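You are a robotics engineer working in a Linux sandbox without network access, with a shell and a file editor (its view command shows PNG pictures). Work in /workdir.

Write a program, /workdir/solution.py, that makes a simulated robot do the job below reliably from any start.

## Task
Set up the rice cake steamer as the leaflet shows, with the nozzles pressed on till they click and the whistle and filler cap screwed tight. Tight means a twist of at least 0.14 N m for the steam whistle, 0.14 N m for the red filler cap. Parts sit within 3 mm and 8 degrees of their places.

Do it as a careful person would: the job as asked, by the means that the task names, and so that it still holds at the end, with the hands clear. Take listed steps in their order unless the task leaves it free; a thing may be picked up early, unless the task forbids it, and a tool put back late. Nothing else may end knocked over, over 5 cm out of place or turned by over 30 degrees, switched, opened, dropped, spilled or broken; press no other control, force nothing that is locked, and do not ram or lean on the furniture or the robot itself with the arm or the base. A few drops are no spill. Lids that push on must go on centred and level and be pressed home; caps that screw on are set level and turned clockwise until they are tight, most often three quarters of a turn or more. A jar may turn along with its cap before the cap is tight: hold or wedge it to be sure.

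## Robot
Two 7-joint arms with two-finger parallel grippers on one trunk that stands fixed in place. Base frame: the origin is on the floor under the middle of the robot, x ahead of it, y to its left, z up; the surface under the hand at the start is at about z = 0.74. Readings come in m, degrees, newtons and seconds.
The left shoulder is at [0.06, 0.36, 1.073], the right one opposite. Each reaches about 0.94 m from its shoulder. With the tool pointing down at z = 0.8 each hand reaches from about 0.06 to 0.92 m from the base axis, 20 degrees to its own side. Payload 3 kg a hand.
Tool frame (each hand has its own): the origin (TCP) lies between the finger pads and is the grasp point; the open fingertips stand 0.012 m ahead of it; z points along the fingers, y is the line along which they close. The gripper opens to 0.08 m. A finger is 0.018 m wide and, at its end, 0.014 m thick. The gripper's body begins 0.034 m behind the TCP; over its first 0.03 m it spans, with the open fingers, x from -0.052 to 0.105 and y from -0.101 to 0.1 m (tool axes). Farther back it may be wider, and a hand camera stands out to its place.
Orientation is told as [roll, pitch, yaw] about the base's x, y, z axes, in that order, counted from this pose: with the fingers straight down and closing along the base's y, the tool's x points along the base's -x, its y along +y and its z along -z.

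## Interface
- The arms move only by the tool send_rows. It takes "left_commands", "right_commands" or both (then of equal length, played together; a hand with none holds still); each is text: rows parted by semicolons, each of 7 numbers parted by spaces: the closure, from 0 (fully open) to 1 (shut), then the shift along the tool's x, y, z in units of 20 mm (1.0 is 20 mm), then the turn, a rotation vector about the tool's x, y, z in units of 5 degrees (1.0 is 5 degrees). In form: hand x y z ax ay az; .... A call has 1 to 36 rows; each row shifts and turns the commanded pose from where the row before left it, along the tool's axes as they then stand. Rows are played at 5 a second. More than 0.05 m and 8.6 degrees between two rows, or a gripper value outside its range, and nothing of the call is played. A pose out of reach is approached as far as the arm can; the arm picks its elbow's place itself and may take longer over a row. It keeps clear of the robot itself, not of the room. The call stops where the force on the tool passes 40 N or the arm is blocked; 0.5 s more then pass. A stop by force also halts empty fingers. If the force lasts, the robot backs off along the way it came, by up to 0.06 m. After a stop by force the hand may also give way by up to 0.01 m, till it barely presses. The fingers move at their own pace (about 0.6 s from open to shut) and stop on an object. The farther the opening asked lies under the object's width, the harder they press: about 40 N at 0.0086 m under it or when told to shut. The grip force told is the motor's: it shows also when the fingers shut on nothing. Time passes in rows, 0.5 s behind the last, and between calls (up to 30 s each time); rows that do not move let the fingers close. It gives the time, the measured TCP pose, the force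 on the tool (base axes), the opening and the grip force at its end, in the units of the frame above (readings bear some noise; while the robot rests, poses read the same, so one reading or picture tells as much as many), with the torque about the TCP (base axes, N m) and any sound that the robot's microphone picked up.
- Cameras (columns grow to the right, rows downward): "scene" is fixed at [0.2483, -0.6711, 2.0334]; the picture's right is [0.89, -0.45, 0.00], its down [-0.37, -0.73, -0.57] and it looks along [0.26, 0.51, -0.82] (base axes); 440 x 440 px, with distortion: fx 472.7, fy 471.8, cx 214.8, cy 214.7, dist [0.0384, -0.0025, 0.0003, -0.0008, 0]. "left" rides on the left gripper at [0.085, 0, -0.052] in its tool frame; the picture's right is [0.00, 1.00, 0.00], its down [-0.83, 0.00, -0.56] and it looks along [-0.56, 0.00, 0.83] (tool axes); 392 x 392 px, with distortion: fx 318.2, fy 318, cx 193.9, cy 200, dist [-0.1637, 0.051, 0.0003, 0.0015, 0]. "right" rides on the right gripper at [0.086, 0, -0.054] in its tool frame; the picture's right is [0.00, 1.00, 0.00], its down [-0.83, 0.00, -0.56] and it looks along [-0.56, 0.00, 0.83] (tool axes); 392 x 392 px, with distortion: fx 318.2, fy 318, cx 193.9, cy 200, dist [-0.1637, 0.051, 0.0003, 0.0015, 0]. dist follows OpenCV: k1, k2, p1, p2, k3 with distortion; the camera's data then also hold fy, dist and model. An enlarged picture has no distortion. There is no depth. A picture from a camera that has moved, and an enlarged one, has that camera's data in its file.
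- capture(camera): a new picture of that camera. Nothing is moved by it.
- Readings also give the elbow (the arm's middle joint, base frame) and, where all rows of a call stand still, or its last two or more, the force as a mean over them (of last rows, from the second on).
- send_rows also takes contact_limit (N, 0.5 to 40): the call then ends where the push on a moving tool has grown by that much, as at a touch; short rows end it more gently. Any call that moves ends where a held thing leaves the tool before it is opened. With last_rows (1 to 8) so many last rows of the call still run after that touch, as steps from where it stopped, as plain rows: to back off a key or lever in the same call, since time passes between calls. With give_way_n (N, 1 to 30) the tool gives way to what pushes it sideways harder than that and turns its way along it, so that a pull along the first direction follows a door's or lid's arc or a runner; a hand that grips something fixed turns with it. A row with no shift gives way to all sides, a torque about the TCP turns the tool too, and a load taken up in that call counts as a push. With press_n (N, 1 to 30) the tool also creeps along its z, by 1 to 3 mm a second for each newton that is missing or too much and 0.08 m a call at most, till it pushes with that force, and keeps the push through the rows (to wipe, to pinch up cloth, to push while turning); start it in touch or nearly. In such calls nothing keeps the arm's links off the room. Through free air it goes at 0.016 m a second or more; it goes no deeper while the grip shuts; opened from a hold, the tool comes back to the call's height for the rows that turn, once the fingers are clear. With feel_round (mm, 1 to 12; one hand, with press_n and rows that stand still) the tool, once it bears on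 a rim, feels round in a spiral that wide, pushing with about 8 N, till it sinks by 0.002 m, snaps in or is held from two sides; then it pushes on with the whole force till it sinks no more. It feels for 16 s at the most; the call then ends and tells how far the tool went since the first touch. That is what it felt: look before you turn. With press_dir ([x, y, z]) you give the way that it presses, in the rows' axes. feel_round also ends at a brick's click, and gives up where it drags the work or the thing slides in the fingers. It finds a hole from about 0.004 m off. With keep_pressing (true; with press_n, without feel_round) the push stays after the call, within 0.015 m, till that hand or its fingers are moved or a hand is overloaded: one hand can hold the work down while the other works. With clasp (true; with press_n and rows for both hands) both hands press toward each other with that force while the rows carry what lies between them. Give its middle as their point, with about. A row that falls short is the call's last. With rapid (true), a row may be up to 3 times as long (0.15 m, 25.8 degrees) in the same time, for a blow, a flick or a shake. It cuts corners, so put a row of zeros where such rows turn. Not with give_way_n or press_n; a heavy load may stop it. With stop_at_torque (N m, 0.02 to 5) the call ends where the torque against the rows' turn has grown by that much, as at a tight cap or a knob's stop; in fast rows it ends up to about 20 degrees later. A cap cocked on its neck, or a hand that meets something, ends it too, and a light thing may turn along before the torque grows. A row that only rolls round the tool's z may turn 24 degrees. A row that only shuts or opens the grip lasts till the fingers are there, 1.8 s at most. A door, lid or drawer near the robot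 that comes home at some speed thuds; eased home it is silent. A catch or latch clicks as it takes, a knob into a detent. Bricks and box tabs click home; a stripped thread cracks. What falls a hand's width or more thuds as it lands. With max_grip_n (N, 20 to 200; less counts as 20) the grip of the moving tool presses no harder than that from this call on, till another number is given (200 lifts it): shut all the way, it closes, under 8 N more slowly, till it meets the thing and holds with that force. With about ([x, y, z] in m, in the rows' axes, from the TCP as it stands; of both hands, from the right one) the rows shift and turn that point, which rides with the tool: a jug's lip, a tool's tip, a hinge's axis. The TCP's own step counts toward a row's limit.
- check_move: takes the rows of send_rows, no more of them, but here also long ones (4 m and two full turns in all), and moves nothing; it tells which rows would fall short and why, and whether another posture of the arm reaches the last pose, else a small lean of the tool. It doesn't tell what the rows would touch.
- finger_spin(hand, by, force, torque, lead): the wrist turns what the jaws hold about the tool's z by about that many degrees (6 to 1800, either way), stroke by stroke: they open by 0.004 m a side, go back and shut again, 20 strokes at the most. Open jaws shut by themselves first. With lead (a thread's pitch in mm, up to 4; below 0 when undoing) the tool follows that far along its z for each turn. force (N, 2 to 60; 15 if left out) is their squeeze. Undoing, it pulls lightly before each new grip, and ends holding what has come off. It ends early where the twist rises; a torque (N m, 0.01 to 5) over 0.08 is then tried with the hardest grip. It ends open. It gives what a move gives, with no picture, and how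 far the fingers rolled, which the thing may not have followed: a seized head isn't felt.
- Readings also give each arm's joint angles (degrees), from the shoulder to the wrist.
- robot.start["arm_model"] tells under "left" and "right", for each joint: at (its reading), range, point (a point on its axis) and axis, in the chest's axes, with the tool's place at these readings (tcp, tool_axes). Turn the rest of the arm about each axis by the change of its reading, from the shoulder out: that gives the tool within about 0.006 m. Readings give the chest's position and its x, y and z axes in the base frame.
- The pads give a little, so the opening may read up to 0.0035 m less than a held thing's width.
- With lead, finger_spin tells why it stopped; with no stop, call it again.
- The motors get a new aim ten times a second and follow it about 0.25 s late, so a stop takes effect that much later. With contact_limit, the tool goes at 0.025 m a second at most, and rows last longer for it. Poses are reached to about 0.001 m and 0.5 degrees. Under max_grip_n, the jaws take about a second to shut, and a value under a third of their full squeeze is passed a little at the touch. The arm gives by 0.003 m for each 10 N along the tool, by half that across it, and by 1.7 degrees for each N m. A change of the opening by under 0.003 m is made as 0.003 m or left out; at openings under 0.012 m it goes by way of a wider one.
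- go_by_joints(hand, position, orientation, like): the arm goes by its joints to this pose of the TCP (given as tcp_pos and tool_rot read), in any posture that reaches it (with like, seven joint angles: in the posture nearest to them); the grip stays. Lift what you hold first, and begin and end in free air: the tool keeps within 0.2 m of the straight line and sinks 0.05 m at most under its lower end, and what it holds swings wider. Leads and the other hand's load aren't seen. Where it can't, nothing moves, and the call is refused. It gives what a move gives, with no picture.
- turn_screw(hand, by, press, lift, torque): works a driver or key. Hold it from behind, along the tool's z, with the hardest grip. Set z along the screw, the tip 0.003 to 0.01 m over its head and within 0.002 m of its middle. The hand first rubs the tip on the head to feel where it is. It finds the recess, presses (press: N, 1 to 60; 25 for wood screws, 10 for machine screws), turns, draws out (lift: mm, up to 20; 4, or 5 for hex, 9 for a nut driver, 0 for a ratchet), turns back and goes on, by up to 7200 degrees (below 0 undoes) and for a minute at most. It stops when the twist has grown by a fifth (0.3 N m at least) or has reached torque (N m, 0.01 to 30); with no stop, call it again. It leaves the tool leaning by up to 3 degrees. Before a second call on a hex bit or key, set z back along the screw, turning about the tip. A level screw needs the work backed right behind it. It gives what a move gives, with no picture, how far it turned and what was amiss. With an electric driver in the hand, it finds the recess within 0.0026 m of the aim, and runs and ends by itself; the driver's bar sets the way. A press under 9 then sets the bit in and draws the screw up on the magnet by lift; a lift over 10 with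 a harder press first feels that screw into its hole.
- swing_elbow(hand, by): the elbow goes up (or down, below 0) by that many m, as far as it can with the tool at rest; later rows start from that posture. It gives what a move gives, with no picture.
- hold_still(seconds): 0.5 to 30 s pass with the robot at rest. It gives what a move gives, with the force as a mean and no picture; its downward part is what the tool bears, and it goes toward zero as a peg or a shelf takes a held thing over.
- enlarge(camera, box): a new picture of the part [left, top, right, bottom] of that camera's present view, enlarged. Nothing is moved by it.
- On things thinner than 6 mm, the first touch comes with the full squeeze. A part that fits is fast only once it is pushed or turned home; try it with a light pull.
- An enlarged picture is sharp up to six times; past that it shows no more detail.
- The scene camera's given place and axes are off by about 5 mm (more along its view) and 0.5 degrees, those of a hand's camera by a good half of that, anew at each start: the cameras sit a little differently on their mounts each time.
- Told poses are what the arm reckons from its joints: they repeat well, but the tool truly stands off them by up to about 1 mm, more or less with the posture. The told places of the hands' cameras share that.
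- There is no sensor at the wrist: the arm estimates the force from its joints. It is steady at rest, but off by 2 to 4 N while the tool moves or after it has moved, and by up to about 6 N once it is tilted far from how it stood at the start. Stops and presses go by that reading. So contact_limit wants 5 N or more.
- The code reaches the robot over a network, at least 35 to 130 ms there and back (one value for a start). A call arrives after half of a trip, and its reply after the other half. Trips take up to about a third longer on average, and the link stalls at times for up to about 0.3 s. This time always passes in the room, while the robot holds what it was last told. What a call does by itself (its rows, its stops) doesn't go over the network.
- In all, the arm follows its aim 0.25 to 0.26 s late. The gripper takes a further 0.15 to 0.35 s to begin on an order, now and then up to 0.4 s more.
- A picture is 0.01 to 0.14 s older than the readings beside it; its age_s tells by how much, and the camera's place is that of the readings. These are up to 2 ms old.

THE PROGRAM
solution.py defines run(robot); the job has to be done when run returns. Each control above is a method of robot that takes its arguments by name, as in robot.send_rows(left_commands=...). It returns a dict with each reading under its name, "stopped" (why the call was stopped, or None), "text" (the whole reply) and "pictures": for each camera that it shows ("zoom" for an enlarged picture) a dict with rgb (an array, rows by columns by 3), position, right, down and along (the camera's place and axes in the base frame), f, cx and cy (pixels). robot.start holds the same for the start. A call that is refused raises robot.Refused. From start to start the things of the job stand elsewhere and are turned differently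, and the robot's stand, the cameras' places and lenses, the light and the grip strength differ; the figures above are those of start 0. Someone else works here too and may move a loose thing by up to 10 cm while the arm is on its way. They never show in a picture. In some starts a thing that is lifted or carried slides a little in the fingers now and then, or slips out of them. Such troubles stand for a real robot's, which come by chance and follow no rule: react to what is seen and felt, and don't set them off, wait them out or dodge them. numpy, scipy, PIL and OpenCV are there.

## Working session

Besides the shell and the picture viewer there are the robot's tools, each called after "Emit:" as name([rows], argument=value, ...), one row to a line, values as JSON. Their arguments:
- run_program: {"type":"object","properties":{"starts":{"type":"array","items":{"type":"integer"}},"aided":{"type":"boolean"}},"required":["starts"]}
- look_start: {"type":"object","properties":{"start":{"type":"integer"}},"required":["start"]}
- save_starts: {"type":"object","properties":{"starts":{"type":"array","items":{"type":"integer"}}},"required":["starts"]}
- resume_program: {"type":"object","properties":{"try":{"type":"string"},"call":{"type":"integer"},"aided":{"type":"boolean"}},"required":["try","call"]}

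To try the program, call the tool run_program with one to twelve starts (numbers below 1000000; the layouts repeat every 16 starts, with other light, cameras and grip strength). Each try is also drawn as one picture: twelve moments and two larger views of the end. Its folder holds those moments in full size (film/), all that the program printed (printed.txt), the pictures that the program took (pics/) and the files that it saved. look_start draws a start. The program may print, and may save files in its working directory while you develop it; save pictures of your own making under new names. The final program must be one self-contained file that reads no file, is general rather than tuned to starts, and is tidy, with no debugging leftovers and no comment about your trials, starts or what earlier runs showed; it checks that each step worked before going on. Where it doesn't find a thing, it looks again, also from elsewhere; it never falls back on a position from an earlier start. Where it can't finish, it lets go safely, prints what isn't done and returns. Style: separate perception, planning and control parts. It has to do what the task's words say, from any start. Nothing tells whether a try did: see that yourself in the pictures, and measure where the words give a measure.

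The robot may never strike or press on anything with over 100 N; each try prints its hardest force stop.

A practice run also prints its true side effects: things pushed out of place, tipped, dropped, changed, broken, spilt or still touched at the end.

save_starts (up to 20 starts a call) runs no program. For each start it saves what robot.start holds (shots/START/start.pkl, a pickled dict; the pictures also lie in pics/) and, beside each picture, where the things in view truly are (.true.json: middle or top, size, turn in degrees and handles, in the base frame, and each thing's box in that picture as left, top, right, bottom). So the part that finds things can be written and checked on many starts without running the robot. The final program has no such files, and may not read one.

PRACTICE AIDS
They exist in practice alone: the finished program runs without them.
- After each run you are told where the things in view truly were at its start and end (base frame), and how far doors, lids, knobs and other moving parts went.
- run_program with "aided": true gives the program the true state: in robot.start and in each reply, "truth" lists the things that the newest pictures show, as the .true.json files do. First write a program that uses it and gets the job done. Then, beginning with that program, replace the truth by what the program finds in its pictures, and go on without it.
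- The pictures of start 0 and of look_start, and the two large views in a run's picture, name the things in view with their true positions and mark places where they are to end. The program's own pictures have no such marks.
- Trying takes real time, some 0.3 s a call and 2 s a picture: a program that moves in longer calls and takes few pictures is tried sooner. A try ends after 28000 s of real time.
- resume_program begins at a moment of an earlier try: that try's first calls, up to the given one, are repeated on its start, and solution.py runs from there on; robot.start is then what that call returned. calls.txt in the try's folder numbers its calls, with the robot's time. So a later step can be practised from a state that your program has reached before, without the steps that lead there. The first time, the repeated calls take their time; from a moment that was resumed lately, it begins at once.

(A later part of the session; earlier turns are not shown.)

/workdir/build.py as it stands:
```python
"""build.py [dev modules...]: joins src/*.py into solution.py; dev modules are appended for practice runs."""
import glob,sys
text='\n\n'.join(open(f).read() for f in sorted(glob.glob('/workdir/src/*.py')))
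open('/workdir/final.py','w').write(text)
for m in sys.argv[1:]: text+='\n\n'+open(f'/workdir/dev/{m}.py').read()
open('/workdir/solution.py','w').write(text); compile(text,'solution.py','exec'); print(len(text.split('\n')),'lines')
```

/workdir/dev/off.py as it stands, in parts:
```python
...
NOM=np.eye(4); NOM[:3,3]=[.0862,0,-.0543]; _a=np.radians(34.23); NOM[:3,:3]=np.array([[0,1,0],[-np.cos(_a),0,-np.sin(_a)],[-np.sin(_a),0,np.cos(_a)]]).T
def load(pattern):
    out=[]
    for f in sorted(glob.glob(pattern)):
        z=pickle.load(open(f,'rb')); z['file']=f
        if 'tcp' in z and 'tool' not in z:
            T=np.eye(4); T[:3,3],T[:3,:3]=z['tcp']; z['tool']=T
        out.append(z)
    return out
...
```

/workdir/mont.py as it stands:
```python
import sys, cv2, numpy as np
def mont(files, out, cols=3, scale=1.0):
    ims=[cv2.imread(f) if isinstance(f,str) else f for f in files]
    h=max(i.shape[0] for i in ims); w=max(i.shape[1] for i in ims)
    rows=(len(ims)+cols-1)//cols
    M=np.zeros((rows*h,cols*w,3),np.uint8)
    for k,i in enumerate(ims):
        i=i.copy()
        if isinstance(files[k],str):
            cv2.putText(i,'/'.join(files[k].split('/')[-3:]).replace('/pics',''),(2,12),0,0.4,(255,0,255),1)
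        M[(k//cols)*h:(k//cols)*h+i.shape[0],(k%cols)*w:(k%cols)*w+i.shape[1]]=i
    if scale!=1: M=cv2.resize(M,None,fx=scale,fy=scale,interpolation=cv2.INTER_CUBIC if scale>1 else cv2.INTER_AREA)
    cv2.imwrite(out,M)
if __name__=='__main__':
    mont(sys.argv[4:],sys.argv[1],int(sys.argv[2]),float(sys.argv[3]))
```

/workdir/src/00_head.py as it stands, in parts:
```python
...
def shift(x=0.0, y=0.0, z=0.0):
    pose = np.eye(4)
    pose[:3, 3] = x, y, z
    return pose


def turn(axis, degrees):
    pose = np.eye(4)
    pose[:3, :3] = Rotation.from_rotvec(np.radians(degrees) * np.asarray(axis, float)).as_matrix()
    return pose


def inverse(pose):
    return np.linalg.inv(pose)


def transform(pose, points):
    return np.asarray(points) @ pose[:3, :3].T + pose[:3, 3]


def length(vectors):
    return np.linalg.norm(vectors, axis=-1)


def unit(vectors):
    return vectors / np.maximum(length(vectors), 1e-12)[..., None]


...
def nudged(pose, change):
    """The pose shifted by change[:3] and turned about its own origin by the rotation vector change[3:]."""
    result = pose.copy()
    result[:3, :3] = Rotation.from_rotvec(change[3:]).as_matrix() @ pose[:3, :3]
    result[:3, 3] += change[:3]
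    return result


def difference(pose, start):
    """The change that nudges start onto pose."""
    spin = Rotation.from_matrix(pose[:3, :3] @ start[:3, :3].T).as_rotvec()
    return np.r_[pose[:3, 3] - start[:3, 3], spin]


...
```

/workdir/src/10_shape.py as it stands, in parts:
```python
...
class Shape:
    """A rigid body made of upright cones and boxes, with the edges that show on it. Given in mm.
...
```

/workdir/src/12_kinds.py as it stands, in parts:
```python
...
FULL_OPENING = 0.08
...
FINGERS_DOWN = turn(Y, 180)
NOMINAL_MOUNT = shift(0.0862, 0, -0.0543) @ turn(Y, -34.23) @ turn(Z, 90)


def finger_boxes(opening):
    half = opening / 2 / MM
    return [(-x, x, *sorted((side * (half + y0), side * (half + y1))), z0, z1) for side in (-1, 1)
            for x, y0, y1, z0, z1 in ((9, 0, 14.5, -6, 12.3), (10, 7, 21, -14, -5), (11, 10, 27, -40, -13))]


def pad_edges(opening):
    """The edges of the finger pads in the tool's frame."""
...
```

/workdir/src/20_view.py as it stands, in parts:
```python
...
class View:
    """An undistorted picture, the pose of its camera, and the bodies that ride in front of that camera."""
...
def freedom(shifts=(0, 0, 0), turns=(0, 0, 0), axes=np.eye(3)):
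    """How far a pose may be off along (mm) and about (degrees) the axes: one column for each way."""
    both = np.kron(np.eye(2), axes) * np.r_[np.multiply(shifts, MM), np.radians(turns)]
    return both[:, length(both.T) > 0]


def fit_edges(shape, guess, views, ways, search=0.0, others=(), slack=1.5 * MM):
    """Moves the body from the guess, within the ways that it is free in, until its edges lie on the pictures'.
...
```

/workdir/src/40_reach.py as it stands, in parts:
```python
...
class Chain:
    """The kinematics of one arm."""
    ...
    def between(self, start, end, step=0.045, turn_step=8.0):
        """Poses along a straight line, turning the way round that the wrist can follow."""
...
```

```bash
cd /workdir; df -h /workdir | tail -1; du -sh runs; cat > src/25_locate.py <<'EOF'
def stitched(tiles):
    """One picture out of enlarged tiles of the same view."""
    focal = tiles[0]['f']
    scales = [focal / tile['f'] for tile in tiles]
    centres = [np.array([tile['cx'], tile['cy']]) * scale for tile, scale in zip(tiles, scales)]
    centre = np.max(centres, 0)
    ends = [centre - c + np.multiply(t['rgb'].shape[1::-1], s) for t, s, c in zip(tiles, scales, centres)]
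    width, height = np.max(ends, 0).astype(int)
    rgb = np.zeros((height, width, 3), np.uint8)
    for i, (tile, scale, own) in enumerate(zip(tiles, scales, centres)):
        placing = np.c_[scale * np.eye(2), centre - own + (scale - 1) / 2]
        cv2.warpAffine(np.ascontiguousarray(tile['rgb'], np.uint8), placing, (width, height), rgb,
                       borderMode=cv2.BORDER_TRANSPARENT if i else cv2.BORDER_REPLICATE)
    return {'rgb': rgb, 'f': focal, 'cx': centre[0], 'cy': centre[1]}


def camera_mount(pictures, opening):
    """The hand camera's true pose in the tool's frame, from where it sees the finger pads."""
    pads, views = pad_edges(opening), [View(picture, NOMINAL_MOUNT) for picture in pictures]
    toward = unit(-NOMINAL_MOUNT[:3, 3])
    axes = np.c_[Y, np.cross(toward, Y), toward]
    rough = max((fit_edges(pads, shift(*toward * depth * MM), views, freedom((4, 4, 2), (0.3,) * 3, axes), 11 * MM)
                 for depth in range(-11, 12, 2)), key=lambda fit: fit.support * fit.count)
    fit = fit_edges(pads, rough.pose, views, freedom((4, 4, 4), (1, 1, 1), axes), slack=0.7 * MM)
    return inverse(fit.pose) @ NOMINAL_MOUNT if fit.support > 0.6 else None


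def locate(thing, views, others, search=8 * MM):
    """Where a resting thing is, given that it is near its last known pose."""
    return fit_edges(*thing.body, views, freedom((5, 5, 1), (0.3, 0.3, 4)), search, others)


def locate_held(thing, view, tool, others):
    """Where a held thing is. It may have slid or swung between the pads, which one view shows less sharply."""
    axes = tool[:3, [0, 2, 1]]
    steady = fit_edges(*thing.body, [view], freedom((0.5, 0.2, 0.5), (0.5, 0.5, 0.5), axes), others=others, slack=MM)
    swung = [tool @ turn(Y, angle) @ inverse(tool) @ thing.pose for angle in (0, -8, 8, -18, 18)]
    slid = max((fit_edges(thing.kind.shape, pose, [view], freedom((3, 3, 1), (1, 3, 5), axes), 8 * MM, others)
                for pose in swung), key=lambda fit: fit.support)
    return slid if slid.support > steady.support + 0.06 else steady
EOF
cat > src/50_arm.py <<'EOF'
# ======================================================================================================
# Control
# ======================================================================================================

class Trouble(Exception):
    """A step has not worked out as it was planned."""


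class Arm:
    """One arm with its gripper and its camera."""

    def __init__(self, robot, side):
        self.robot, self.side = robot, side
        self.chain = Chain(robot.start, side)
        self.mount = NOMINAL_MOUNT
        self.read(robot.start)
        self.aim = self.pose            # the commanded pose, from which the next row starts
        self.opening = FULL_OPENING     # the commanded opening

    def read(self, reply):
        self.pose = shift(*reply[f'{self.side}_tcp_pos'])
        self.pose[:3, :3] = Rotation.from_euler('xyz', reply[f'{self.side}_tool_rot'], degrees=True).as_matrix()
        self.pose = self.pose @ FINGERS_DOWN
        self.width = reply[f'{self.side}_gripper_width']
        self.force = np.array(reply[f'{self.side}_wrist_force'])
        self.moment = np.array(reply[f'{self.side}_moment'])
        self.stopped, self.text = reply['stopped'], reply['text']

    def follow(self, poses, **options):
        """Plays one row for each pose. Tells whether the tool got to the last one."""
        for first in range(0, len(poses), 36):
            rows = []
            for pose in poses[first:first + 36]:
                step = difference(inverse(self.aim) @ pose, np.eye(4))
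                rows.append([1 - self.opening / FULL_OPENING, *step[:3] / 0.02, *np.degrees(step[3:]) / 5])
                self.aim = pose
            text = '; '.join(' '.join(f'{value:.5f}' for value in row) for row in rows)
            self.read(self.robot.send_rows(**{f'{self.side}_commands': text}, **options))
            error = difference(self.pose, self.aim)
            if self.stopped or 'press_n' in options or length(error[:3]) > 5 * MM or length(error[3:]) > 0.04:
                self.aim = self.pose
                return False
            self.aim = nudged(self.aim, error * np.clip(1 - 0.5 * MM / (length(error[:3]) + 1e-9), 0.25, 1))
        return True

    def travel(self, poses):
        """Goes through free air."""
        if poses and not self.follow([*poses, poses[-1]]):
            raise Trouble(f'the {self.side} arm did not get where it was sent ({self.stopped or "out of reach"})')

    def go(self, pose, step=0.03):
        self.travel(self.chain.between(self.aim, pose, step))

    def feel(self, pose, limit=8, step=5 * MM):
        """Goes slowly and stops at a touch. Tells whether the tool got to the pose."""
        return self.follow([*self.chain.between(self.aim, pose, step, 3), pose], contact_limit=limit)

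    def press(self, force, seconds=1.0, **options):
        """Pushes straight down."""
        down = [float(value) for value in -self.aim[2, :3]]
        self.follow([self.aim] * round(5 * seconds), press_n=force, press_dir=down, **options)

    def set_jaws(self, opening, **options):
        self.opening = min(opening, FULL_OPENING)
        aim = self.aim
        self.follow([aim, aim], **options)
        self.aim = aim

    def spin(self, degrees, **options):
        self.read(self.robot.finger_spin(hand=self.side, by=degrees, **options))
        self.aim, self.opening = self.pose, min(self.width, FULL_OPENING)

    def picture(self, box):
        box = [float(value) for value in np.clip(box, 0, PICTURE_SIZE)]
        return self.robot.enlarge(camera=self.side, box=box)['pictures']['zoom']

    def view(self, picture):
        return View(picture, self.pose @ self.mount, [(Shape(boxes=finger_boxes(self.width)), self.pose)])

    def look_around(self):
        """The camera's whole view, at twice its plain sharpness."""
        halves = ((0, PICTURE_SIZE / 2 + 4), (PICTURE_SIZE / 2 - 4, PICTURE_SIZE))
        return self.view(stitched([self.picture((left, top, right, bottom))
                                   for left, right in halves for top, bottom in halves]))

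    def look_at(self, *bodies, margin=12 * MM):
        """An enlarged view of the (shape, pose) bodies."""
        lens = self.robot.start['pictures'][self.side]
        back = inverse(self.pose @ self.mount)
        local = np.vstack([transform(back @ pose, shape.corners) for shape, pose in bodies])
        depths = np.maximum(local[:, 2:], 0.03)
        slopes = np.clip(np.vstack([local[:, :2] - margin, local[:, :2] + margin]) / np.tile(depths, (2, 1)), -0.7, 0.7)
        pixels = (lens['cx'], lens['cy']) + lens['f'] * slopes * (1 + lens['dist'][0] * slopes ** 2)
        half = np.clip(np.ptp(pixels, axis=0).max() / 2, PICTURE_SIZE / 12, PICTURE_SIZE / 2)
        middle = np.clip((pixels.min(0) + pixels.max(0)) / 2, half, PICTURE_SIZE - half)
        return self.view(self.picture([*middle - half, *middle + half]))

    def calibrate(self):
        """Measures how the camera sits on the hand. Tells whether that worked."""
        self.set_jaws(FULL_OPENING)
        mount = camera_mount([self.picture(box) for box in PAD_BOXES], self.width)
        if mount is not None:
            self.mount = mount
        return mount is not None
EOF
python3 - <<'EOF'
s=open('/workdir/src/12_kinds.py').read()
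s=s.replace("turn(Z, 90)\n","turn(Z, 90)\nPICTURE_SIZE = 392\nPAD_BOXES = ((0, 262, 120, 382), (272, 262, 392, 382))     # where the open pads show in the hand's picture\n",1)
open('/workdir/src/12_kinds.py','w').write(s)
EOF
python3 -c "
import sys; sys.path.insert(0,'dev')
from off import *
print(NOMINAL_MOUNT-NOM)
for s in range(16):
    d=pickle.load(open(f'shots/{s}/start.pkl','rb'))['pictures']; print([(d[h]['f'],d[h]['cx'],d[h]['cy'],d[h]['dist'][0],d[h]['rgb'].shape) for h in('left','right')])
"
```

```text
/dev/vda        252G  1.6G   80G   2% /
230M	runs
[[ 0. -0.  0.  0.]
 [ 0.  0.  0.  0.]
 [ 0.  0.  0.  0.]
 [ 0.  0.  0.  0.]]
[(318.2, 193.9, 200.0, np.float64(-0.1637), (392, 392, 3)), (318.2, 193.9, 200.0, np.float64(-0.1637), (392, 392, 3))]
[(318.2, 193.9, 200.0, np.float64(-0.1637), (392, 392, 3)), (318.2, 193.9, 200.0, np.float64(-0.1637), (392, 392, 3))]
[(318.2, 193.9, 200.0, np.float64(-0.1637), (392, 392, 3)), (318.2, 193.9, 200.0, np.float64(-0.1637), (392, 392, 3))]
[(318.2, 193.9, 200.0, np.float64(-0.1637), (392, 392, 3)), (318.2, 193.9, 200.0, np.float64(-0.1637), (392, 392, 3))]
[(318.2, 193.9, 200.0, np.float64(-0.1637), (392, 392, 3)), (318.2, 193.9, 200.0, np.float64(-0.1637), (392, 392, 3))]
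[(318.2, 193.9, 200.0, np.float64(-0.1637), (392, 392, 3)), (318.2, 193.9, 200.0, np.float64(-0.1637), (392, 392, 3))]
[(318.2, 193.9, 200.0, np.float64(-0.1637), (392, 392, 3)), (318.2, 193.9, 200.0, np.float64(-0.1637), (392, 392, 3))]
[(318.2, 193.9, 200.0, np.float64(-0.1637), (392, 392, 3)), (318.2, 193.9, 200.0, np.float64(-0.1637), (392, 392, 3))]
[(318.2, 193.9, 200.0, np.float64(-0.1637), (392, 392, 3)), (318.2, 193.9, 200.0, np.float64(-0.1637), (392, 392, 3))]
[(318.2, 193.9, 200.0, np.float64(-0.1637), (392, 392, 3)), (318.2, 193.9, 200.0, np.float64(-0.1637), (392, 392, 3))]
[(318.2, 193.9, 200.0, np.float64(-0.1637), (392, 392, 3)), (318.2, 193.9, 200.0, np.float64(-0.1637), (392, 392, 3))]
[(318.2, 193.9, 200.0, np.float64(-0.1637), (392, 392, 3)), (318.2, 193.9, 200.0, np.float64(-0.1637), (392, 392, 3))]
[(318.2, 193.9, 200.0, np.float64(-0.1637), (392, 392, 3)), (318.2, 193.9, 200.0, np.float64(-0.1637), (392, 392, 3))]
[(318.2, 193.9, 200.0, np.float64(-0.1637), (392, 392, 3)), (318.2, 193.9, 200.0, np.float64(-0.1637), (392, 392, 3))]
[(318.2, 193.9, 200.0, np.float64(-0.1637), (392, 392, 3)), (318.2, 193.9, 200.0, np.float64(-0.1637), (392, 392, 3))]
[(318.2, 193.9, 200.0, np.float64(-0.1637), (392, 392, 3)), (318.2, 193.9, 200.0, np.float64(-0.1637), (392, 392, 3))]
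```

```bash
cd /workdir; cat >> src/42_plan.py <<'EOF'


def post(x, y, lean):
    return shift(x, y, TABLE_Z + 0.43) @ turn(Y, lean) @ FINGERS_DOWN


# Tool poses from which the hands' cameras see the whole table between them, and where an idle hand waits.
LOOKOUTS = {'left': [post(0.48, 0.24, 30), post(0.67, 0.22, 15), post(0.68, 0.54, 15), post(0.48, 0.55, 30)],
            'right': [post(0.48, -0.08, 30), post(0.65, -0.10, 15), post(0.68, -0.40, 15), post(0.48, -0.40, 30)]}
PARKED = {'left': post(0.36, 0.50, 10), 'right': post(0.36, -0.40, 10)}
EOF
cat > dev/rec.py <<'EOF'
import pickle, time
def keep(name,view,**extra):
    d=dict(png=cv2.imencode('.png',view.rgb[:,:,::-1])[1],f=view.focal,cx=view.centre[0]+.5,cy=view.centre[1]+.5,camera=view.camera,blockers=[(s.boxes/MM,p) for s,p in view.blockers[:1]],**extra)
    pickle.dump(d,open(name+'.pkl','wb'))
def run(robot):
    arms={s:Arm(robot,s) for s in('left','right')}; truth=list(robot.start.get('truth',[]))
    for s,a in arms.items(): a.go(PARKED[s],.045)
    for s,a in arms.items():
        for i,p in enumerate(LOOKOUTS[s]):
            a.go(p,.045)
            if i==0: print(s,a.calibrate(),difference(a.mount,NOMINAL_MOUNT)*[1e3,1e3,1e3,57,57,57])
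            keep('v_%s%d'%(s,i),a.look_around()); truth+=robot.capture(camera=s).get('truth',[])
            pics=[a.picture(b) for b in PAD_BOXES]; pickle.dump((pics,a.width),open('f_%s%d.pkl'%(s,i),'wb'))
            print(np.round(difference(a.pose,p)*[1e3,1e3,1e3,57,57,57],2))
        a.go(PARKED[s],.045)
    pickle.dump(truth,open('truth.pkl','wb')); pickle.dump({k:v for k,v in robot.start.items() if k!='pictures'},open('start.pkl','wb'))
EOF
python3 build.py rec
```

```text
919 lines
```

Emit:
run_program(starts=[16,17,18,19,20,21,22,23], aided=true)

```text
start 16: the program ran to its end; ended at 32 s after 74 calls; force stops 0; side effects: none; picture: runs/008_start16/film.png
truly, at the start (base frame, m): steamer boiler middle [0.535, 0.176, 0.782], turned -2.0 degrees; steamer lid middle [0.755, 0.415, 0.76], turned -90.0 degrees; cake strainer middle [0.495, -0.131, 0.748], turned -65.0 degrees; bamboo mould middle [0.811, -0.265, 0.776], turned -147.0 degrees; cake strainer middle [0.592, -0.286, 0.748], turned 9.0 degrees; bamboo mould middle [0.456, -0.299, 0.776], turned -53.0 degrees; cake strainer middle [0.591, 0.013, 0.748], turned -149.0 degrees; bamboo mould middle [0.442, -0.379, 0.776], turned -153.0 degrees; cake strainer middle [0.59, -0.338, 0.748], turned 70.0 degrees; bamboo mould middle [0.743, -0.235, 0.776], turned -5.0 degrees; cake pusher middle [0.653, -0.283, 0.803], turned -93.0 degrees; steam nozzle middle [0.572, 0.414, 0.749], turned -160.0 degrees; steam nozzle middle [0.783, 0.63, 0.749], turned 122.0 degrees; steam nozzle middle [0.641, 0.516, 0.749], turned 113.0 degrees; steam nozzle middle [0.499, 0.581, 0.749], turned -122.0 degrees; steam whistle middle [0.75, -0.132, 0.75], turned 114.0 degrees
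truly, at the end (base frame, m): steamer boiler middle [0.535, 0.176, 0.782], turned -2.0 degrees; steamer lid middle [0.755, 0.415, 0.76], turned -90.0 degrees; cake strainer middle [0.495, -0.131, 0.748], turned -65.0 degrees; bamboo mould middle [0.811, -0.265, 0.776], turned -147.0 degrees; cake strainer middle [0.592, -0.286, 0.748], turned 9.0 degrees; bamboo mould middle [0.456, -0.299, 0.776], turned -53.0 degrees; cake strainer middle [0.591, 0.013, 0.748], turned -149.0 degrees; bamboo mould middle [0.442, -0.379, 0.776], turned -153.0 degrees; cake strainer middle [0.59, -0.338, 0.748], turned 70.0 degrees; bamboo mould middle [0.743, -0.235, 0.776], turned -5.0 degrees; cake pusher middle [0.653, -0.283, 0.803], turned -93.0 degrees; steam nozzle middle [0.572, 0.414, 0.749], turned -160.0 degrees; steam nozzle middle [0.783, 0.63, 0.749], turned 122.0 degrees; steam nozzle middle [0.641, 0.516, 0.749], turned 113.0 degrees; steam nozzle middle [0.499, 0.581, 0.749], turned -122.0 degrees; steam whistle middle [0.75, -0.132, 0.75], turned 114.0 degrees
left True [-2.11287658  1.5764194   3.34370318 -0.14042711  0.05788189  0.11695091]
[-0.3 -0.2  0.1  0.   0.   0. ]
[-0.2   0.1  -1.   -0.1   0.1   0.13]
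[ 0.1   0.4   0.   -0.19 -0.    0.15]
[ 0.5   0.8  -0.4   0.17 -0.1   0.  ]
right True [ 1.22727763  1.35138254 -0.48988665  0.08121252  0.03287277  0.00996247]
[-0.8  0.1 -0.5 -0.   0.1  0.1]
[-0.4 -0.5  0.1 -0.  -0.1 -0.2]
[-0.1  0.1  0.3 -0.  -0.1 -0.1]
[ 0.1  -0.3   0.2  -0.09 -0.2  -0.15]

start 17: the program ran to its end; ended at 37 s after 74 calls; force stops 0; side effects: none; picture: runs/008_start17/film.png
truly, at the start (base frame, m): steamer boiler middle [0.731, 0.186, 0.782], turned -70.0 degrees; steamer lid middle [0.841, 0.576, 0.76], turned -177.0 degrees; cake strainer middle [0.871, -0.134, 0.748], turned 83.0 degrees; bamboo mould middle [0.432, 0.071, 0.776], turned -131.0 degrees; cake strainer middle [0.66, -0.066, 0.748], turned 6.0 degrees; bamboo mould middle [0.557, -0.219, 0.776], turned -159.0 degrees; cake strainer middle [0.525, 0.07, 0.748], turned -53.0 degrees; bamboo mould middle [0.647, -0.172, 0.776], turned -170.0 degrees; cake strainer middle [0.791, -0.209, 0.748], turned -134.0 degrees; bamboo mould middle [0.85, -0.056, 0.776], turned -145.0 degrees; cake pusher middle [0.718, -0.253, 0.803], turned -92.0 degrees; steam nozzle middle [0.863, 0.398, 0.749], turned 77.0 degrees; steam nozzle middle [0.48, 0.365, 0.749], turned 165.0 degrees; steam nozzle middle [0.514, 0.267, 0.749], turned -172.0 degrees; steam nozzle middle [0.537, 0.536, 0.749], turned 14.0 degrees; steam whistle middle [0.577, -0.103, 0.75], turned -47.0 degrees
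truly, at the end (base frame, m): steamer boiler middle [0.731, 0.186, 0.782], turned -70.0 degrees; steamer lid middle [0.841, 0.576, 0.76], turned -177.0 degrees; cake strainer middle [0.871, -0.134, 0.748], turned 83.0 degrees; bamboo mould middle [0.432, 0.071, 0.776], turned -131.0 degrees; cake strainer middle [0.66, -0.066, 0.748], turned 6.0 degrees; bamboo mould middle [0.557, -0.219, 0.776], turned -159.0 degrees; cake strainer middle [0.525, 0.07, 0.748], turned -53.0 degrees; bamboo mould middle [0.647, -0.172, 0.776], turned -170.0 degrees; cake strainer middle [0.791, -0.209, 0.748], turned -134.0 degrees; bamboo mould middle [0.85, -0.056, 0.776], turned -145.0 degrees; cake pusher middle [0.718, -0.253, 0.803], turned -92.0 degrees; steam nozzle middle [0.863, 0.398, 0.749], turned 77.0 degrees; steam nozzle middle [0.48, 0.365, 0.749], turned 165.0 degrees; steam nozzle middle [0.514, 0.267, 0.749], turned -172.0 degrees; steam nozzle middle [0.537, 0.536, 0.749], turned 14.0 degrees; steam whistle middle [0.577, -0.103, 0.75], turned -47.0 degrees
left True [ 0.01350658  2.20717072  2.23091876 -0.02111004  0.19364401 -0.03283032]
[ 0.    0.   -0.4   0.17  0.    0.1 ]
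[ 0.4   0.5  -0.2  -0.1   0.3   0.03]
[ 0.7   0.1  -0.5  -0.1  -0.2   0.13]
[-0.5   0.2   0.2   0.09  0.1  -0.15]
right True [ 0.19719176  0.37680869 -0.08703542  0.04121305 -0.19578402 -0.08670227]
[-0.1  -0.1   0.   -0.09 -0.1  -0.05]
[ 0.5   0.3  -0.7   0.1   0.2  -0.03]
[ 0.1   0.1   0.2  -0.1  -0.    0.13]
[ 0.2   0.1   0.4  -0.09 -0.2   0.15]

start 18: the program ran to its end; ended at 30 s after 74 calls; force stops 0; side effects: none; picture: runs/008_start18/film.png
truly, at the start (base frame, m): steamer boiler middle [0.585, 0.186, 0.782], turned 92.0 degrees; steamer lid middle [0.699, 0.574, 0.76], turned 149.0 degrees; cake strainer middle [0.839, -0.309, 0.748], turned -36.0 degrees; bamboo mould middle [0.75, 0.043, 0.776], turned -86.0 degrees; cake strainer middle [0.565, -0.228, 0.748], turned -171.0 degrees; bamboo mould middle [0.715, -0.31, 0.776], turned -92.0 degrees; cake strainer middle [0.73, 0.099, 0.748], turned 30.0 degrees; bamboo mould middle [0.397, 0.044, 0.776], turned 115.0 degrees; cake strainer middle [0.488, -0.07, 0.748], turned 27.0 degrees; bamboo mould middle [0.915, -0.277, 0.776], turned -28.0 degrees; cake pusher middle [0.608, -0.23, 0.803], turned -83.0 degrees; steam nozzle middle [0.344, 0.247, 0.749], turned -27.0 degrees; steam nozzle middle [0.718, 0.295, 0.749], turned 27.0 degrees; steam nozzle middle [0.498, 0.387, 0.749], turned 84.0 degrees; steam nozzle middle [0.436, 0.252, 0.749], turned 39.0 degrees; steam whistle middle [0.66, -0.145, 0.75], turned -47.0 degrees
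truly, at the end (base frame, m): steamer boiler middle [0.585, 0.186, 0.782], turned 92.0 degrees; steamer lid middle [0.699, 0.574, 0.76], turned 149.0 degrees; cake strainer middle [0.839, -0.309, 0.748], turned -36.0 degrees; bamboo mould middle [0.75, 0.043, 0.776], turned -86.0 degrees; cake strainer middle [0.565, -0.228, 0.748], turned -171.0 degrees; bamboo mould middle [0.715, -0.31, 0.776], turned -92.0 degrees; cake strainer middle [0.73, 0.099, 0.748], turned 30.0 degrees; bamboo mould middle [0.397, 0.044, 0.776], turned 115.0 degrees; cake strainer middle [0.488, -0.07, 0.748], turned 27.0 degrees; bamboo mould middle [0.915, -0.277, 0.776], turned -28.0 degrees; cake pusher middle [0.608, -0.23, 0.803], turned -83.0 degrees; steam nozzle middle [0.344, 0.247, 0.749], turned -27.0 degrees; steam nozzle middle [0.718, 0.295, 0.749], turned 27.0 degrees; steam nozzle middle [0.498, 0.387, 0.749], turned 84.0 degrees; steam nozzle middle [0.436, 0.252, 0.749], turned 39.0 degrees; steam whistle middle [0.66, -0.145, 0.75], turned -47.0 degrees
left True [-0.33087538  1.13947698  3.13745025  0.23455599 -0.15322678  0.081513  ]
[ 0.4   0.4   0.   -0.09 -0.3  -0.05]
[ 0.5  0.7 -0.7  0.  -0.   0.1]
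[ 0.    1.2  -0.2  -0.1  -0.1   0.13]
[-0.1   0.9   0.6  -0.17 -0.1   0.1 ]
right True [ 2.33824594 -1.04093268 -0.09327174 -0.55605523 -0.02159007  0.33426354]
[ 0.1   0.4   0.4  -0.17  0.1   0.  ]
[ 0.3  -0.1  -0.7  -0.19 -0.1   0.15]
[ 0.   -0.4  -0.2   0.19 -0.1   0.05]
[-0.4   0.4   0.1   0.09 -0.3   0.05]

start 19: the program ran to its end; ended at 37 s after 74 calls; force stops 0; side effects: none; picture: runs/008_start19/film.png
truly, at the start (base frame, m): steamer boiler middle [0.55, 0.242, 0.782], turned 31.0 degrees; steamer lid middle [0.724, 0.599, 0.76], turned 86.0 degrees; cake strainer middle [0.52, -0.096, 0.748], turned -62.0 degrees; bamboo mould middle [0.596, 0.044, 0.776], turned -151.0 degrees; cake strainer middle [0.618, -0.105, 0.748], turned -72.0 degrees; bamboo mould middle [0.463, -0.031, 0.776], turned -175.0 degrees; cake strainer middle [0.786, -0.25, 0.748], turned 77.0 degrees; bamboo mould middle [0.564, -0.212, 0.776], turned 109.0 degrees; cake strainer middle [0.508, 0.072, 0.748], turned -117.0 degrees; bamboo mould middle [0.718, -0.341, 0.776], turned -26.0 degrees; cake pusher middle [0.67, -0.215, 0.803], turned -90.0 degrees; steam nozzle middle [0.583, 0.449, 0.749], turned 164.0 degrees; steam nozzle middle [0.464, 0.56, 0.749], turned -134.0 degrees; steam nozzle middle [0.505, 0.457, 0.749], turned 23.0 degrees; steam nozzle middle [0.549, 0.534, 0.749], turned 74.0 degrees; steam whistle middle [0.817, 0.094, 0.75], turned 97.0 degrees
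truly, at the end (base frame, m): steamer boiler middle [0.55, 0.242, 0.782], turned 31.0 degrees; steamer lid middle [0.724, 0.599, 0.76], turned 86.0 degrees; cake strainer middle [0.52, -0.096, 0.748], turned -62.0 degrees; cake strainer middle [0.618, -0.105, 0.748], turned -72.0 degrees; bamboo mould middle [0.463, -0.031, 0.776], turned -175.0 degrees; cake strainer middle [0.786, -0.25, 0.748], turned 77.0 degrees; bamboo mould middle [0.564, -0.212, 0.776], turned 109.0 degrees; bamboo mould middle [0.718, -0.341, 0.776], turned -26.0 degrees; cake pusher middle [0.67, -0.215, 0.803], turned -90.0 degrees; steam nozzle middle [0.583, 0.449, 0.749], turned 164.0 degrees; steam nozzle middle [0.464, 0.56, 0.749], turned -134.0 degrees; steam nozzle middle [0.505, 0.457, 0.749], turned 23.0 degrees; steam nozzle middle [0.549, 0.534, 0.749], turned 74.0 degrees; steam whistle middle [0.817, 0.094, 0.75], turned 97.0 degrees; red filler cap middle [0.786, -0.024, 0.747], turned 79.0 degrees
left True [ 0.32517628 -0.8305174   4.46379786  0.22094676  0.16475612 -0.1593775 ]
[-0.2 -0.1  0.1  0.  -0.1  0.1]
[ 0.1  -0.2  -0.4  -0.19  0.2   0.05]
[0.6  0.2  0.7  0.19 0.   0.05]
[-0.3  0.3 -0.2 -0.  -0.1 -0.2]
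right True [ 1.73568035 -1.66758534 -1.10721323  0.10992025  0.1146852  -0.34961291]
[-0.3  0.2 -0.1 -0.   0.1  0.1]
[-0.5 -0.1 -0.6 -0.   0.1  0.1]
[-0.5  -0.2  -0.2   0.1  -0.   -0.03]
[-0.7   0.4  -1.    0.09 -0.2   0.15]

start 20: the program ran to its end; ended at 31 s after 74 calls; force stops 0; side effects: none; picture: runs/008_start20/film.png
truly, at the start (base frame, m): steamer boiler middle [0.519, -0.042, 0.782], turned 158.0 degrees; steamer lid middle [0.845, 0.401, 0.76], turned -65.0 degrees; cake strainer middle [0.628, -0.512, 0.748], turned -72.0 degrees; bamboo mould middle [0.753, -0.116, 0.776], turned -172.0 degrees; cake strainer middle [0.731, -0.424, 0.748], turned -89.0 degrees; bamboo mould middle [0.554, -0.41, 0.776], turned -59.0 degrees; cake strainer middle [0.853, -0.298, 0.748], turned -95.0 degrees; bamboo mould middle [0.762, -0.479, 0.776], turned -153.0 degrees; cake strainer middle [0.746, -0.202, 0.748], turned 6.0 degrees; bamboo mould middle [0.531, -0.274, 0.776], turned -80.0 degrees; cake pusher middle [0.654, -0.408, 0.803], turned -94.0 degrees; steam nozzle middle [0.797, 0.023, 0.749], turned -29.0 degrees; steam nozzle middle [0.67, 0.226, 0.749], turned -175.0 degrees; steam nozzle middle [0.591, 0.421, 0.749], turned -9.0 degrees; steam nozzle middle [0.41, 0.291, 0.749], turned 46.0 degrees; steam whistle middle [0.465, -0.192, 0.75], turned -177.0 degrees
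truly, at the end (base frame, m): steamer boiler middle [0.519, -0.042, 0.782], turned 158.0 degrees; steamer lid middle [0.845, 0.401, 0.76], turned -65.0 degrees; cake strainer middle [0.628, -0.512, 0.748], turned -72.0 degrees; bamboo mould middle [0.753, -0.116, 0.776], turned -172.0 degrees; cake strainer middle [0.731, -0.424, 0.748], turned -89.0 degrees; bamboo mould middle [0.554, -0.41, 0.776], turned -59.0 degrees; cake strainer middle [0.853, -0.298, 0.748], turned -95.0 degrees; bamboo mould middle [0.762, -0.479, 0.776], turned -153.0 degrees; cake strainer middle [0.746, -0.202, 0.748], turned 6.0 degrees; bamboo mould middle [0.531, -0.274, 0.776], turned -80.0 degrees; cake pusher middle [0.654, -0.408, 0.803], turned -94.0 degrees; steam nozzle middle [0.797, 0.023, 0.749], turned -29.0 degrees; steam nozzle middle [0.67, 0.226, 0.749], turned -175.0 degrees; steam nozzle middle [0.591, 0.421, 0.749], turned -9.0 degrees; steam nozzle middle [0.41, 0.291, 0.749], turned 46.0 degrees; steam whistle middle [0.465, -0.192, 0.75], turned -177.0 degrees
left True [-5.14241151  1.73256087  2.0017616  -0.04580755  0.1833666   0.07118231]
[ 0.2   0.5  -1.    0.09 -0.   -0.05]
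[ 0.6   1.1  -0.7  -0.1   0.1   0.13]
[ 0.3   0.    1.1   0.1  -0.2   0.07]
[-0.1   0.6   0.7  -0.17 -0.1  -0.  ]
right True [-0.94210698 -0.617108    0.91654953 -0.15516359 -0.13136449 -0.40769136]
[-0.1  0.1 -0.4  0.  -0.  -0.1]
[ 0.3 -0.2 -0.8  0.  -0.1  0.1]
[-0.5   0.3  -0.3  -0.1   0.2   0.03]
[-0.5   0.7   0.   -0.09 -0.1   0.05]

start 21: the program ran to its end; ended at 31 s after 74 calls; force stops 0; side effects: none; picture: runs/008_start21/film.png
truly, at the start (base frame, m): steamer boiler middle [0.608, 0.193, 0.782], turned -77.0 degrees; steamer lid middle [0.721, 0.623, 0.76], turned 108.0 degrees; cake strainer middle [0.732, -0.146, 0.748], turned -102.0 degrees; bamboo mould middle [0.804, -0.17, 0.776], turned -165.0 degrees; cake strainer middle [0.48, 0.104, 0.748], turned 89.0 degrees; bamboo mould middle [0.4, -0.048, 0.776], turned 171.0 degrees; cake strainer middle [0.745, 0.107, 0.748], turned 118.0 degrees; bamboo mould middle [0.605, -0.074, 0.776], turned -177.0 degrees; cake strainer middle [0.629, -0.243, 0.748], turned 33.0 degrees; bamboo mould middle [0.595, -0.018, 0.776], turned -177.0 degrees; cake pusher middle [0.67, -0.215, 0.803], turned -90.0 degrees; steam nozzle middle [0.707, 0.409, 0.749], turned 28.0 degrees; steam nozzle middle [0.425, 0.179, 0.749], turned -116.0 degrees; steam nozzle middle [0.564, 0.617, 0.749], turned -116.0 degrees; steam nozzle middle [0.543, 0.44, 0.749], turned -30.0 degrees; steam whistle middle [0.745, 0.181, 0.75], turned 169.0 degrees
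truly, at the end (base frame, m): steamer boiler middle [0.608, 0.193, 0.782], turned -77.0 degrees; steamer lid middle [0.721, 0.623, 0.76], turned 108.0 degrees; cake strainer middle [0.732, -0.146, 0.748], turned -102.0 degrees; bamboo mould middle [0.804, -0.17, 0.776], turned -165.0 degrees; cake strainer middle [0.48, 0.104, 0.748], turned 89.0 degrees; bamboo mould middle [0.4, -0.048, 0.776], turned 171.0 degrees; bamboo mould middle [0.605, -0.074, 0.776], turned -177.0 degrees; cake strainer middle [0.629, -0.243, 0.748], turned 33.0 degrees; bamboo mould middle [0.595, -0.018, 0.776], turned -177.0 degrees; cake pusher middle [0.67, -0.215, 0.803], turned -90.0 degrees; steam nozzle middle [0.707, 0.409, 0.749], turned 28.0 degrees; steam nozzle middle [0.425, 0.179, 0.749], turned -116.0 degrees; steam nozzle middle [0.564, 0.617, 0.749], turned -116.0 degrees; steam nozzle middle [0.543, 0.44, 0.749], turned -30.0 degrees; steam whistle middle [0.745, 0.181, 0.75], turned 169.0 degrees; red filler cap middle [0.463, -0.206, 0.747], turned -153.0 degrees
left True [ 0.95597169 -1.11725881 -0.99783463 -0.17163775  0.07783569  0.06126635]
[-0.3   1.2  -0.3  -0.17 -0.1  -0.  ]
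[ 0.3   0.4  -0.6   0.19  0.    0.05]
[0.1  0.3  0.9  0.19 0.   0.15]
[-0.5   0.6   0.2  -0.17 -0.2  -0.1 ]
right True [-1.39965081  2.78421312  2.65456503 -0.13748881 -0.05146314 -0.0218605 ]
[ 0.1   0.4  -0.5   0.17 -0.2  -0.1 ]
[ 0.7 -0.8 -1.4 -0.   0.2  0.1]
[-1.7  -0.1   1.3   0.1   0.1  -0.03]
[-0.4   0.8  -0.3  -0.26 -0.1  -0.25]

start 22: the program ran to its end; ended at 35 s after 74 calls; force stops 0; side effects: none; picture: runs/008_start22/film.png
truly, at the start (base frame, m): steamer boiler middle [0.497, 0.022, 0.782], turned -2.0 degrees; steamer lid middle [0.763, 0.305, 0.76], turned -88.0 degrees; cake strainer middle [0.763, -0.184, 0.749], turned -143.0 degrees; bamboo mould middle [0.529, -0.188, 0.776], turned -25.0 degrees; cake strainer middle [0.536, -0.334, 0.748], turned 163.0 degrees; bamboo mould middle [0.576, -0.269, 0.776], turned -172.0 degrees; cake strainer middle [0.534, -0.387, 0.748], turned 80.0 degrees; bamboo mould middle [0.541, -0.116, 0.776], turned -167.0 degrees; cake strainer middle [0.718, -0.412, 0.748], turned 174.0 degrees; bamboo mould middle [0.53, -0.473, 0.776], turned 17.0 degrees; cake pusher middle [0.67, -0.365, 0.803], turned -90.0 degrees; steam nozzle middle [0.765, 0.088, 0.749], turned 7.0 degrees; steam nozzle middle [0.606, 0.239, 0.749], turned -16.0 degrees; steam nozzle middle [0.453, 0.214, 0.749], turned 3.0 degrees; steam nozzle middle [0.58, 0.497, 0.749], turned -63.0 degrees; steam whistle middle [0.787, -0.245, 0.75], turned 161.0 degrees
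truly, at the end (base frame, m): steamer boiler middle [0.497, 0.022, 0.782], turned -2.0 degrees; steamer lid middle [0.763, 0.305, 0.76], turned -88.0 degrees; cake strainer middle [0.763, -0.184, 0.749], turned -143.0 degrees; bamboo mould middle [0.529, -0.188, 0.776], turned -25.0 degrees; cake strainer middle [0.536, -0.334, 0.748], turned 163.0 degrees; bamboo mould middle [0.576, -0.269, 0.776], turned -172.0 degrees; cake strainer middle [0.534, -0.387, 0.748], turned 80.0 degrees; bamboo mould middle [0.541, -0.116, 0.776], turned -167.0 degrees; cake strainer middle [0.718, -0.412, 0.748], turned 174.0 degrees; bamboo mould middle [0.53, -0.473, 0.776], turned 17.0 degrees; cake pusher middle [0.67, -0.365, 0.803], turned -90.0 degrees; steam nozzle middle [0.765, 0.088, 0.749], turned 7.0 degrees; steam nozzle middle [0.606, 0.239, 0.749], turned -16.0 degrees; steam nozzle middle [0.453, 0.214, 0.749], turned 3.0 degrees; steam nozzle middle [0.58, 0.497, 0.749], turned -63.0 degrees; steam whistle middle [0.787, -0.245, 0.75], turned 161.0 degrees
left True [-0.92747839  0.74898236  3.70976466  0.30951323  0.00561545 -0.20062305]
[ 0.4   0.4   0.4  -0.09 -0.    0.15]
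[ 0.5   1.   -0.3  -0.19 -0.1  -0.05]
[-0.8  -0.1   1.    0.1   0.1  -0.03]
[-0.1  -1.    0.2  -0.17 -0.3  -0.  ]
right True [-3.64004982 -1.78751454  2.5274788  -0.23655157 -0.25382749  0.02353046]
[ 0.    0.3  -0.8  -0.17  0.2   0.  ]
[ 0.3  -1.2  -0.8   0.1   0.2  -0.03]
[-1.1  -0.5   0.3   0.1   0.2  -0.32]
[-0.2  -0.2   0.2  -0.17  0.1  -0.1 ]

start 23: the program ran to its end; ended at 36 s after 74 calls; force stops 0; side effects: none; picture: runs/008_start23/film.png
truly, at the start (base frame, m): steamer boiler middle [0.637, 0.097, 0.782], turned -87.0 degrees; steamer lid middle [0.816, 0.493, 0.76], turned -164.0 degrees; cake strainer middle [0.802, 0.09, 0.748], turned 72.0 degrees; bamboo mould middle [0.742, -0.127, 0.776], turned 166.0 degrees; cake strainer middle [0.476, -0.284, 0.748], turned 153.0 degrees; bamboo mould middle [0.399, 0.009, 0.776], turned 178.0 degrees; cake strainer middle [0.75, -0.058, 0.748], turned 129.0 degrees; bamboo mould middle [0.473, -0.033, 0.776], turned 96.0 degrees; cake strainer middle [0.622, -0.414, 0.748], turned 67.0 degrees; bamboo mould middle [0.553, -0.347, 0.776], turned 87.0 degrees; cake pusher middle [0.673, -0.351, 0.803], turned -89.0 degrees; steam nozzle middle [0.519, 0.154, 0.749], turned -78.0 degrees; steam nozzle middle [0.51, 0.606, 0.749], turned 103.0 degrees; steam nozzle middle [0.511, 0.342, 0.749], turned 54.0 degrees; steam nozzle middle [0.689, 0.305, 0.749], turned -94.0 degrees; steam whistle middle [0.498, 0.081, 0.75], turned 120.0 degrees
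truly, at the end (base frame, m): steamer boiler middle [0.637, 0.097, 0.782], turned -87.0 degrees; steamer lid middle [0.816, 0.493, 0.76], turned -164.0 degrees; cake strainer middle [0.802, 0.09, 0.748], turned 72.0 degrees; bamboo mould middle [0.742, -0.127, 0.776], turned 166.0 degrees; cake strainer middle [0.476, -0.284, 0.748], turned 153.0 degrees; bamboo mould middle [0.399, 0.009, 0.776], turned 178.0 degrees; cake strainer middle [0.75, -0.058, 0.748], turned 129.0 degrees; bamboo mould middle [0.473, -0.033, 0.776], turned 96.0 degrees; cake strainer middle [0.622, -0.414, 0.748], turned 67.0 degrees; bamboo mould middle [0.553, -0.347, 0.776], turned 87.0 degrees; cake pusher middle [0.673, -0.351, 0.803], turned -89.0 degrees; steam nozzle middle [0.519, 0.154, 0.749], turned -78.0 degrees; steam nozzle middle [0.51, 0.606, 0.749], turned 103.0 degrees; steam nozzle middle [0.511, 0.342, 0.749], turned 54.0 degrees; steam nozzle middle [0.689, 0.305, 0.749], turned -94.0 degrees; steam whistle middle [0.498, 0.081, 0.75], turned 120.0 degrees
left True [-3.37992668 -1.66131211  2.02620233 -0.10729076  0.20963758 -0.10729577]
[-0.1  -0.6  -0.8  -0.09 -0.1  -0.05]
[ 0.3  -0.4  -0.9   0.1   0.3  -0.03]
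[-0.7  -0.3   0.4   0.1   0.3  -0.03]
[-0.4  -0.3  -0.6   0.09 -0.4  -0.15]
right True [ 3.0438383  -1.35480686 -3.90895232  0.01682204 -0.08740845 -0.2173029 ]
[-0.1   0.3  -0.3   0.17 -0.2   0.  ]
[ 0.3  -0.2   0.2   0.1  -0.2  -0.22]
[ 0.5 -0.1 -0.4  0.   0.2  0. ]
[-0.4 -0.2  0.  -0.   0.1  0.1]
```

```bash
cd /workdir; sed -i 's/if i==0: print(s,a.calibrate().*/if i==0: a.calibrate()/; /print(np.round/d' dev/rec.py; python3 build.py rec
```

```text
918 lines
```

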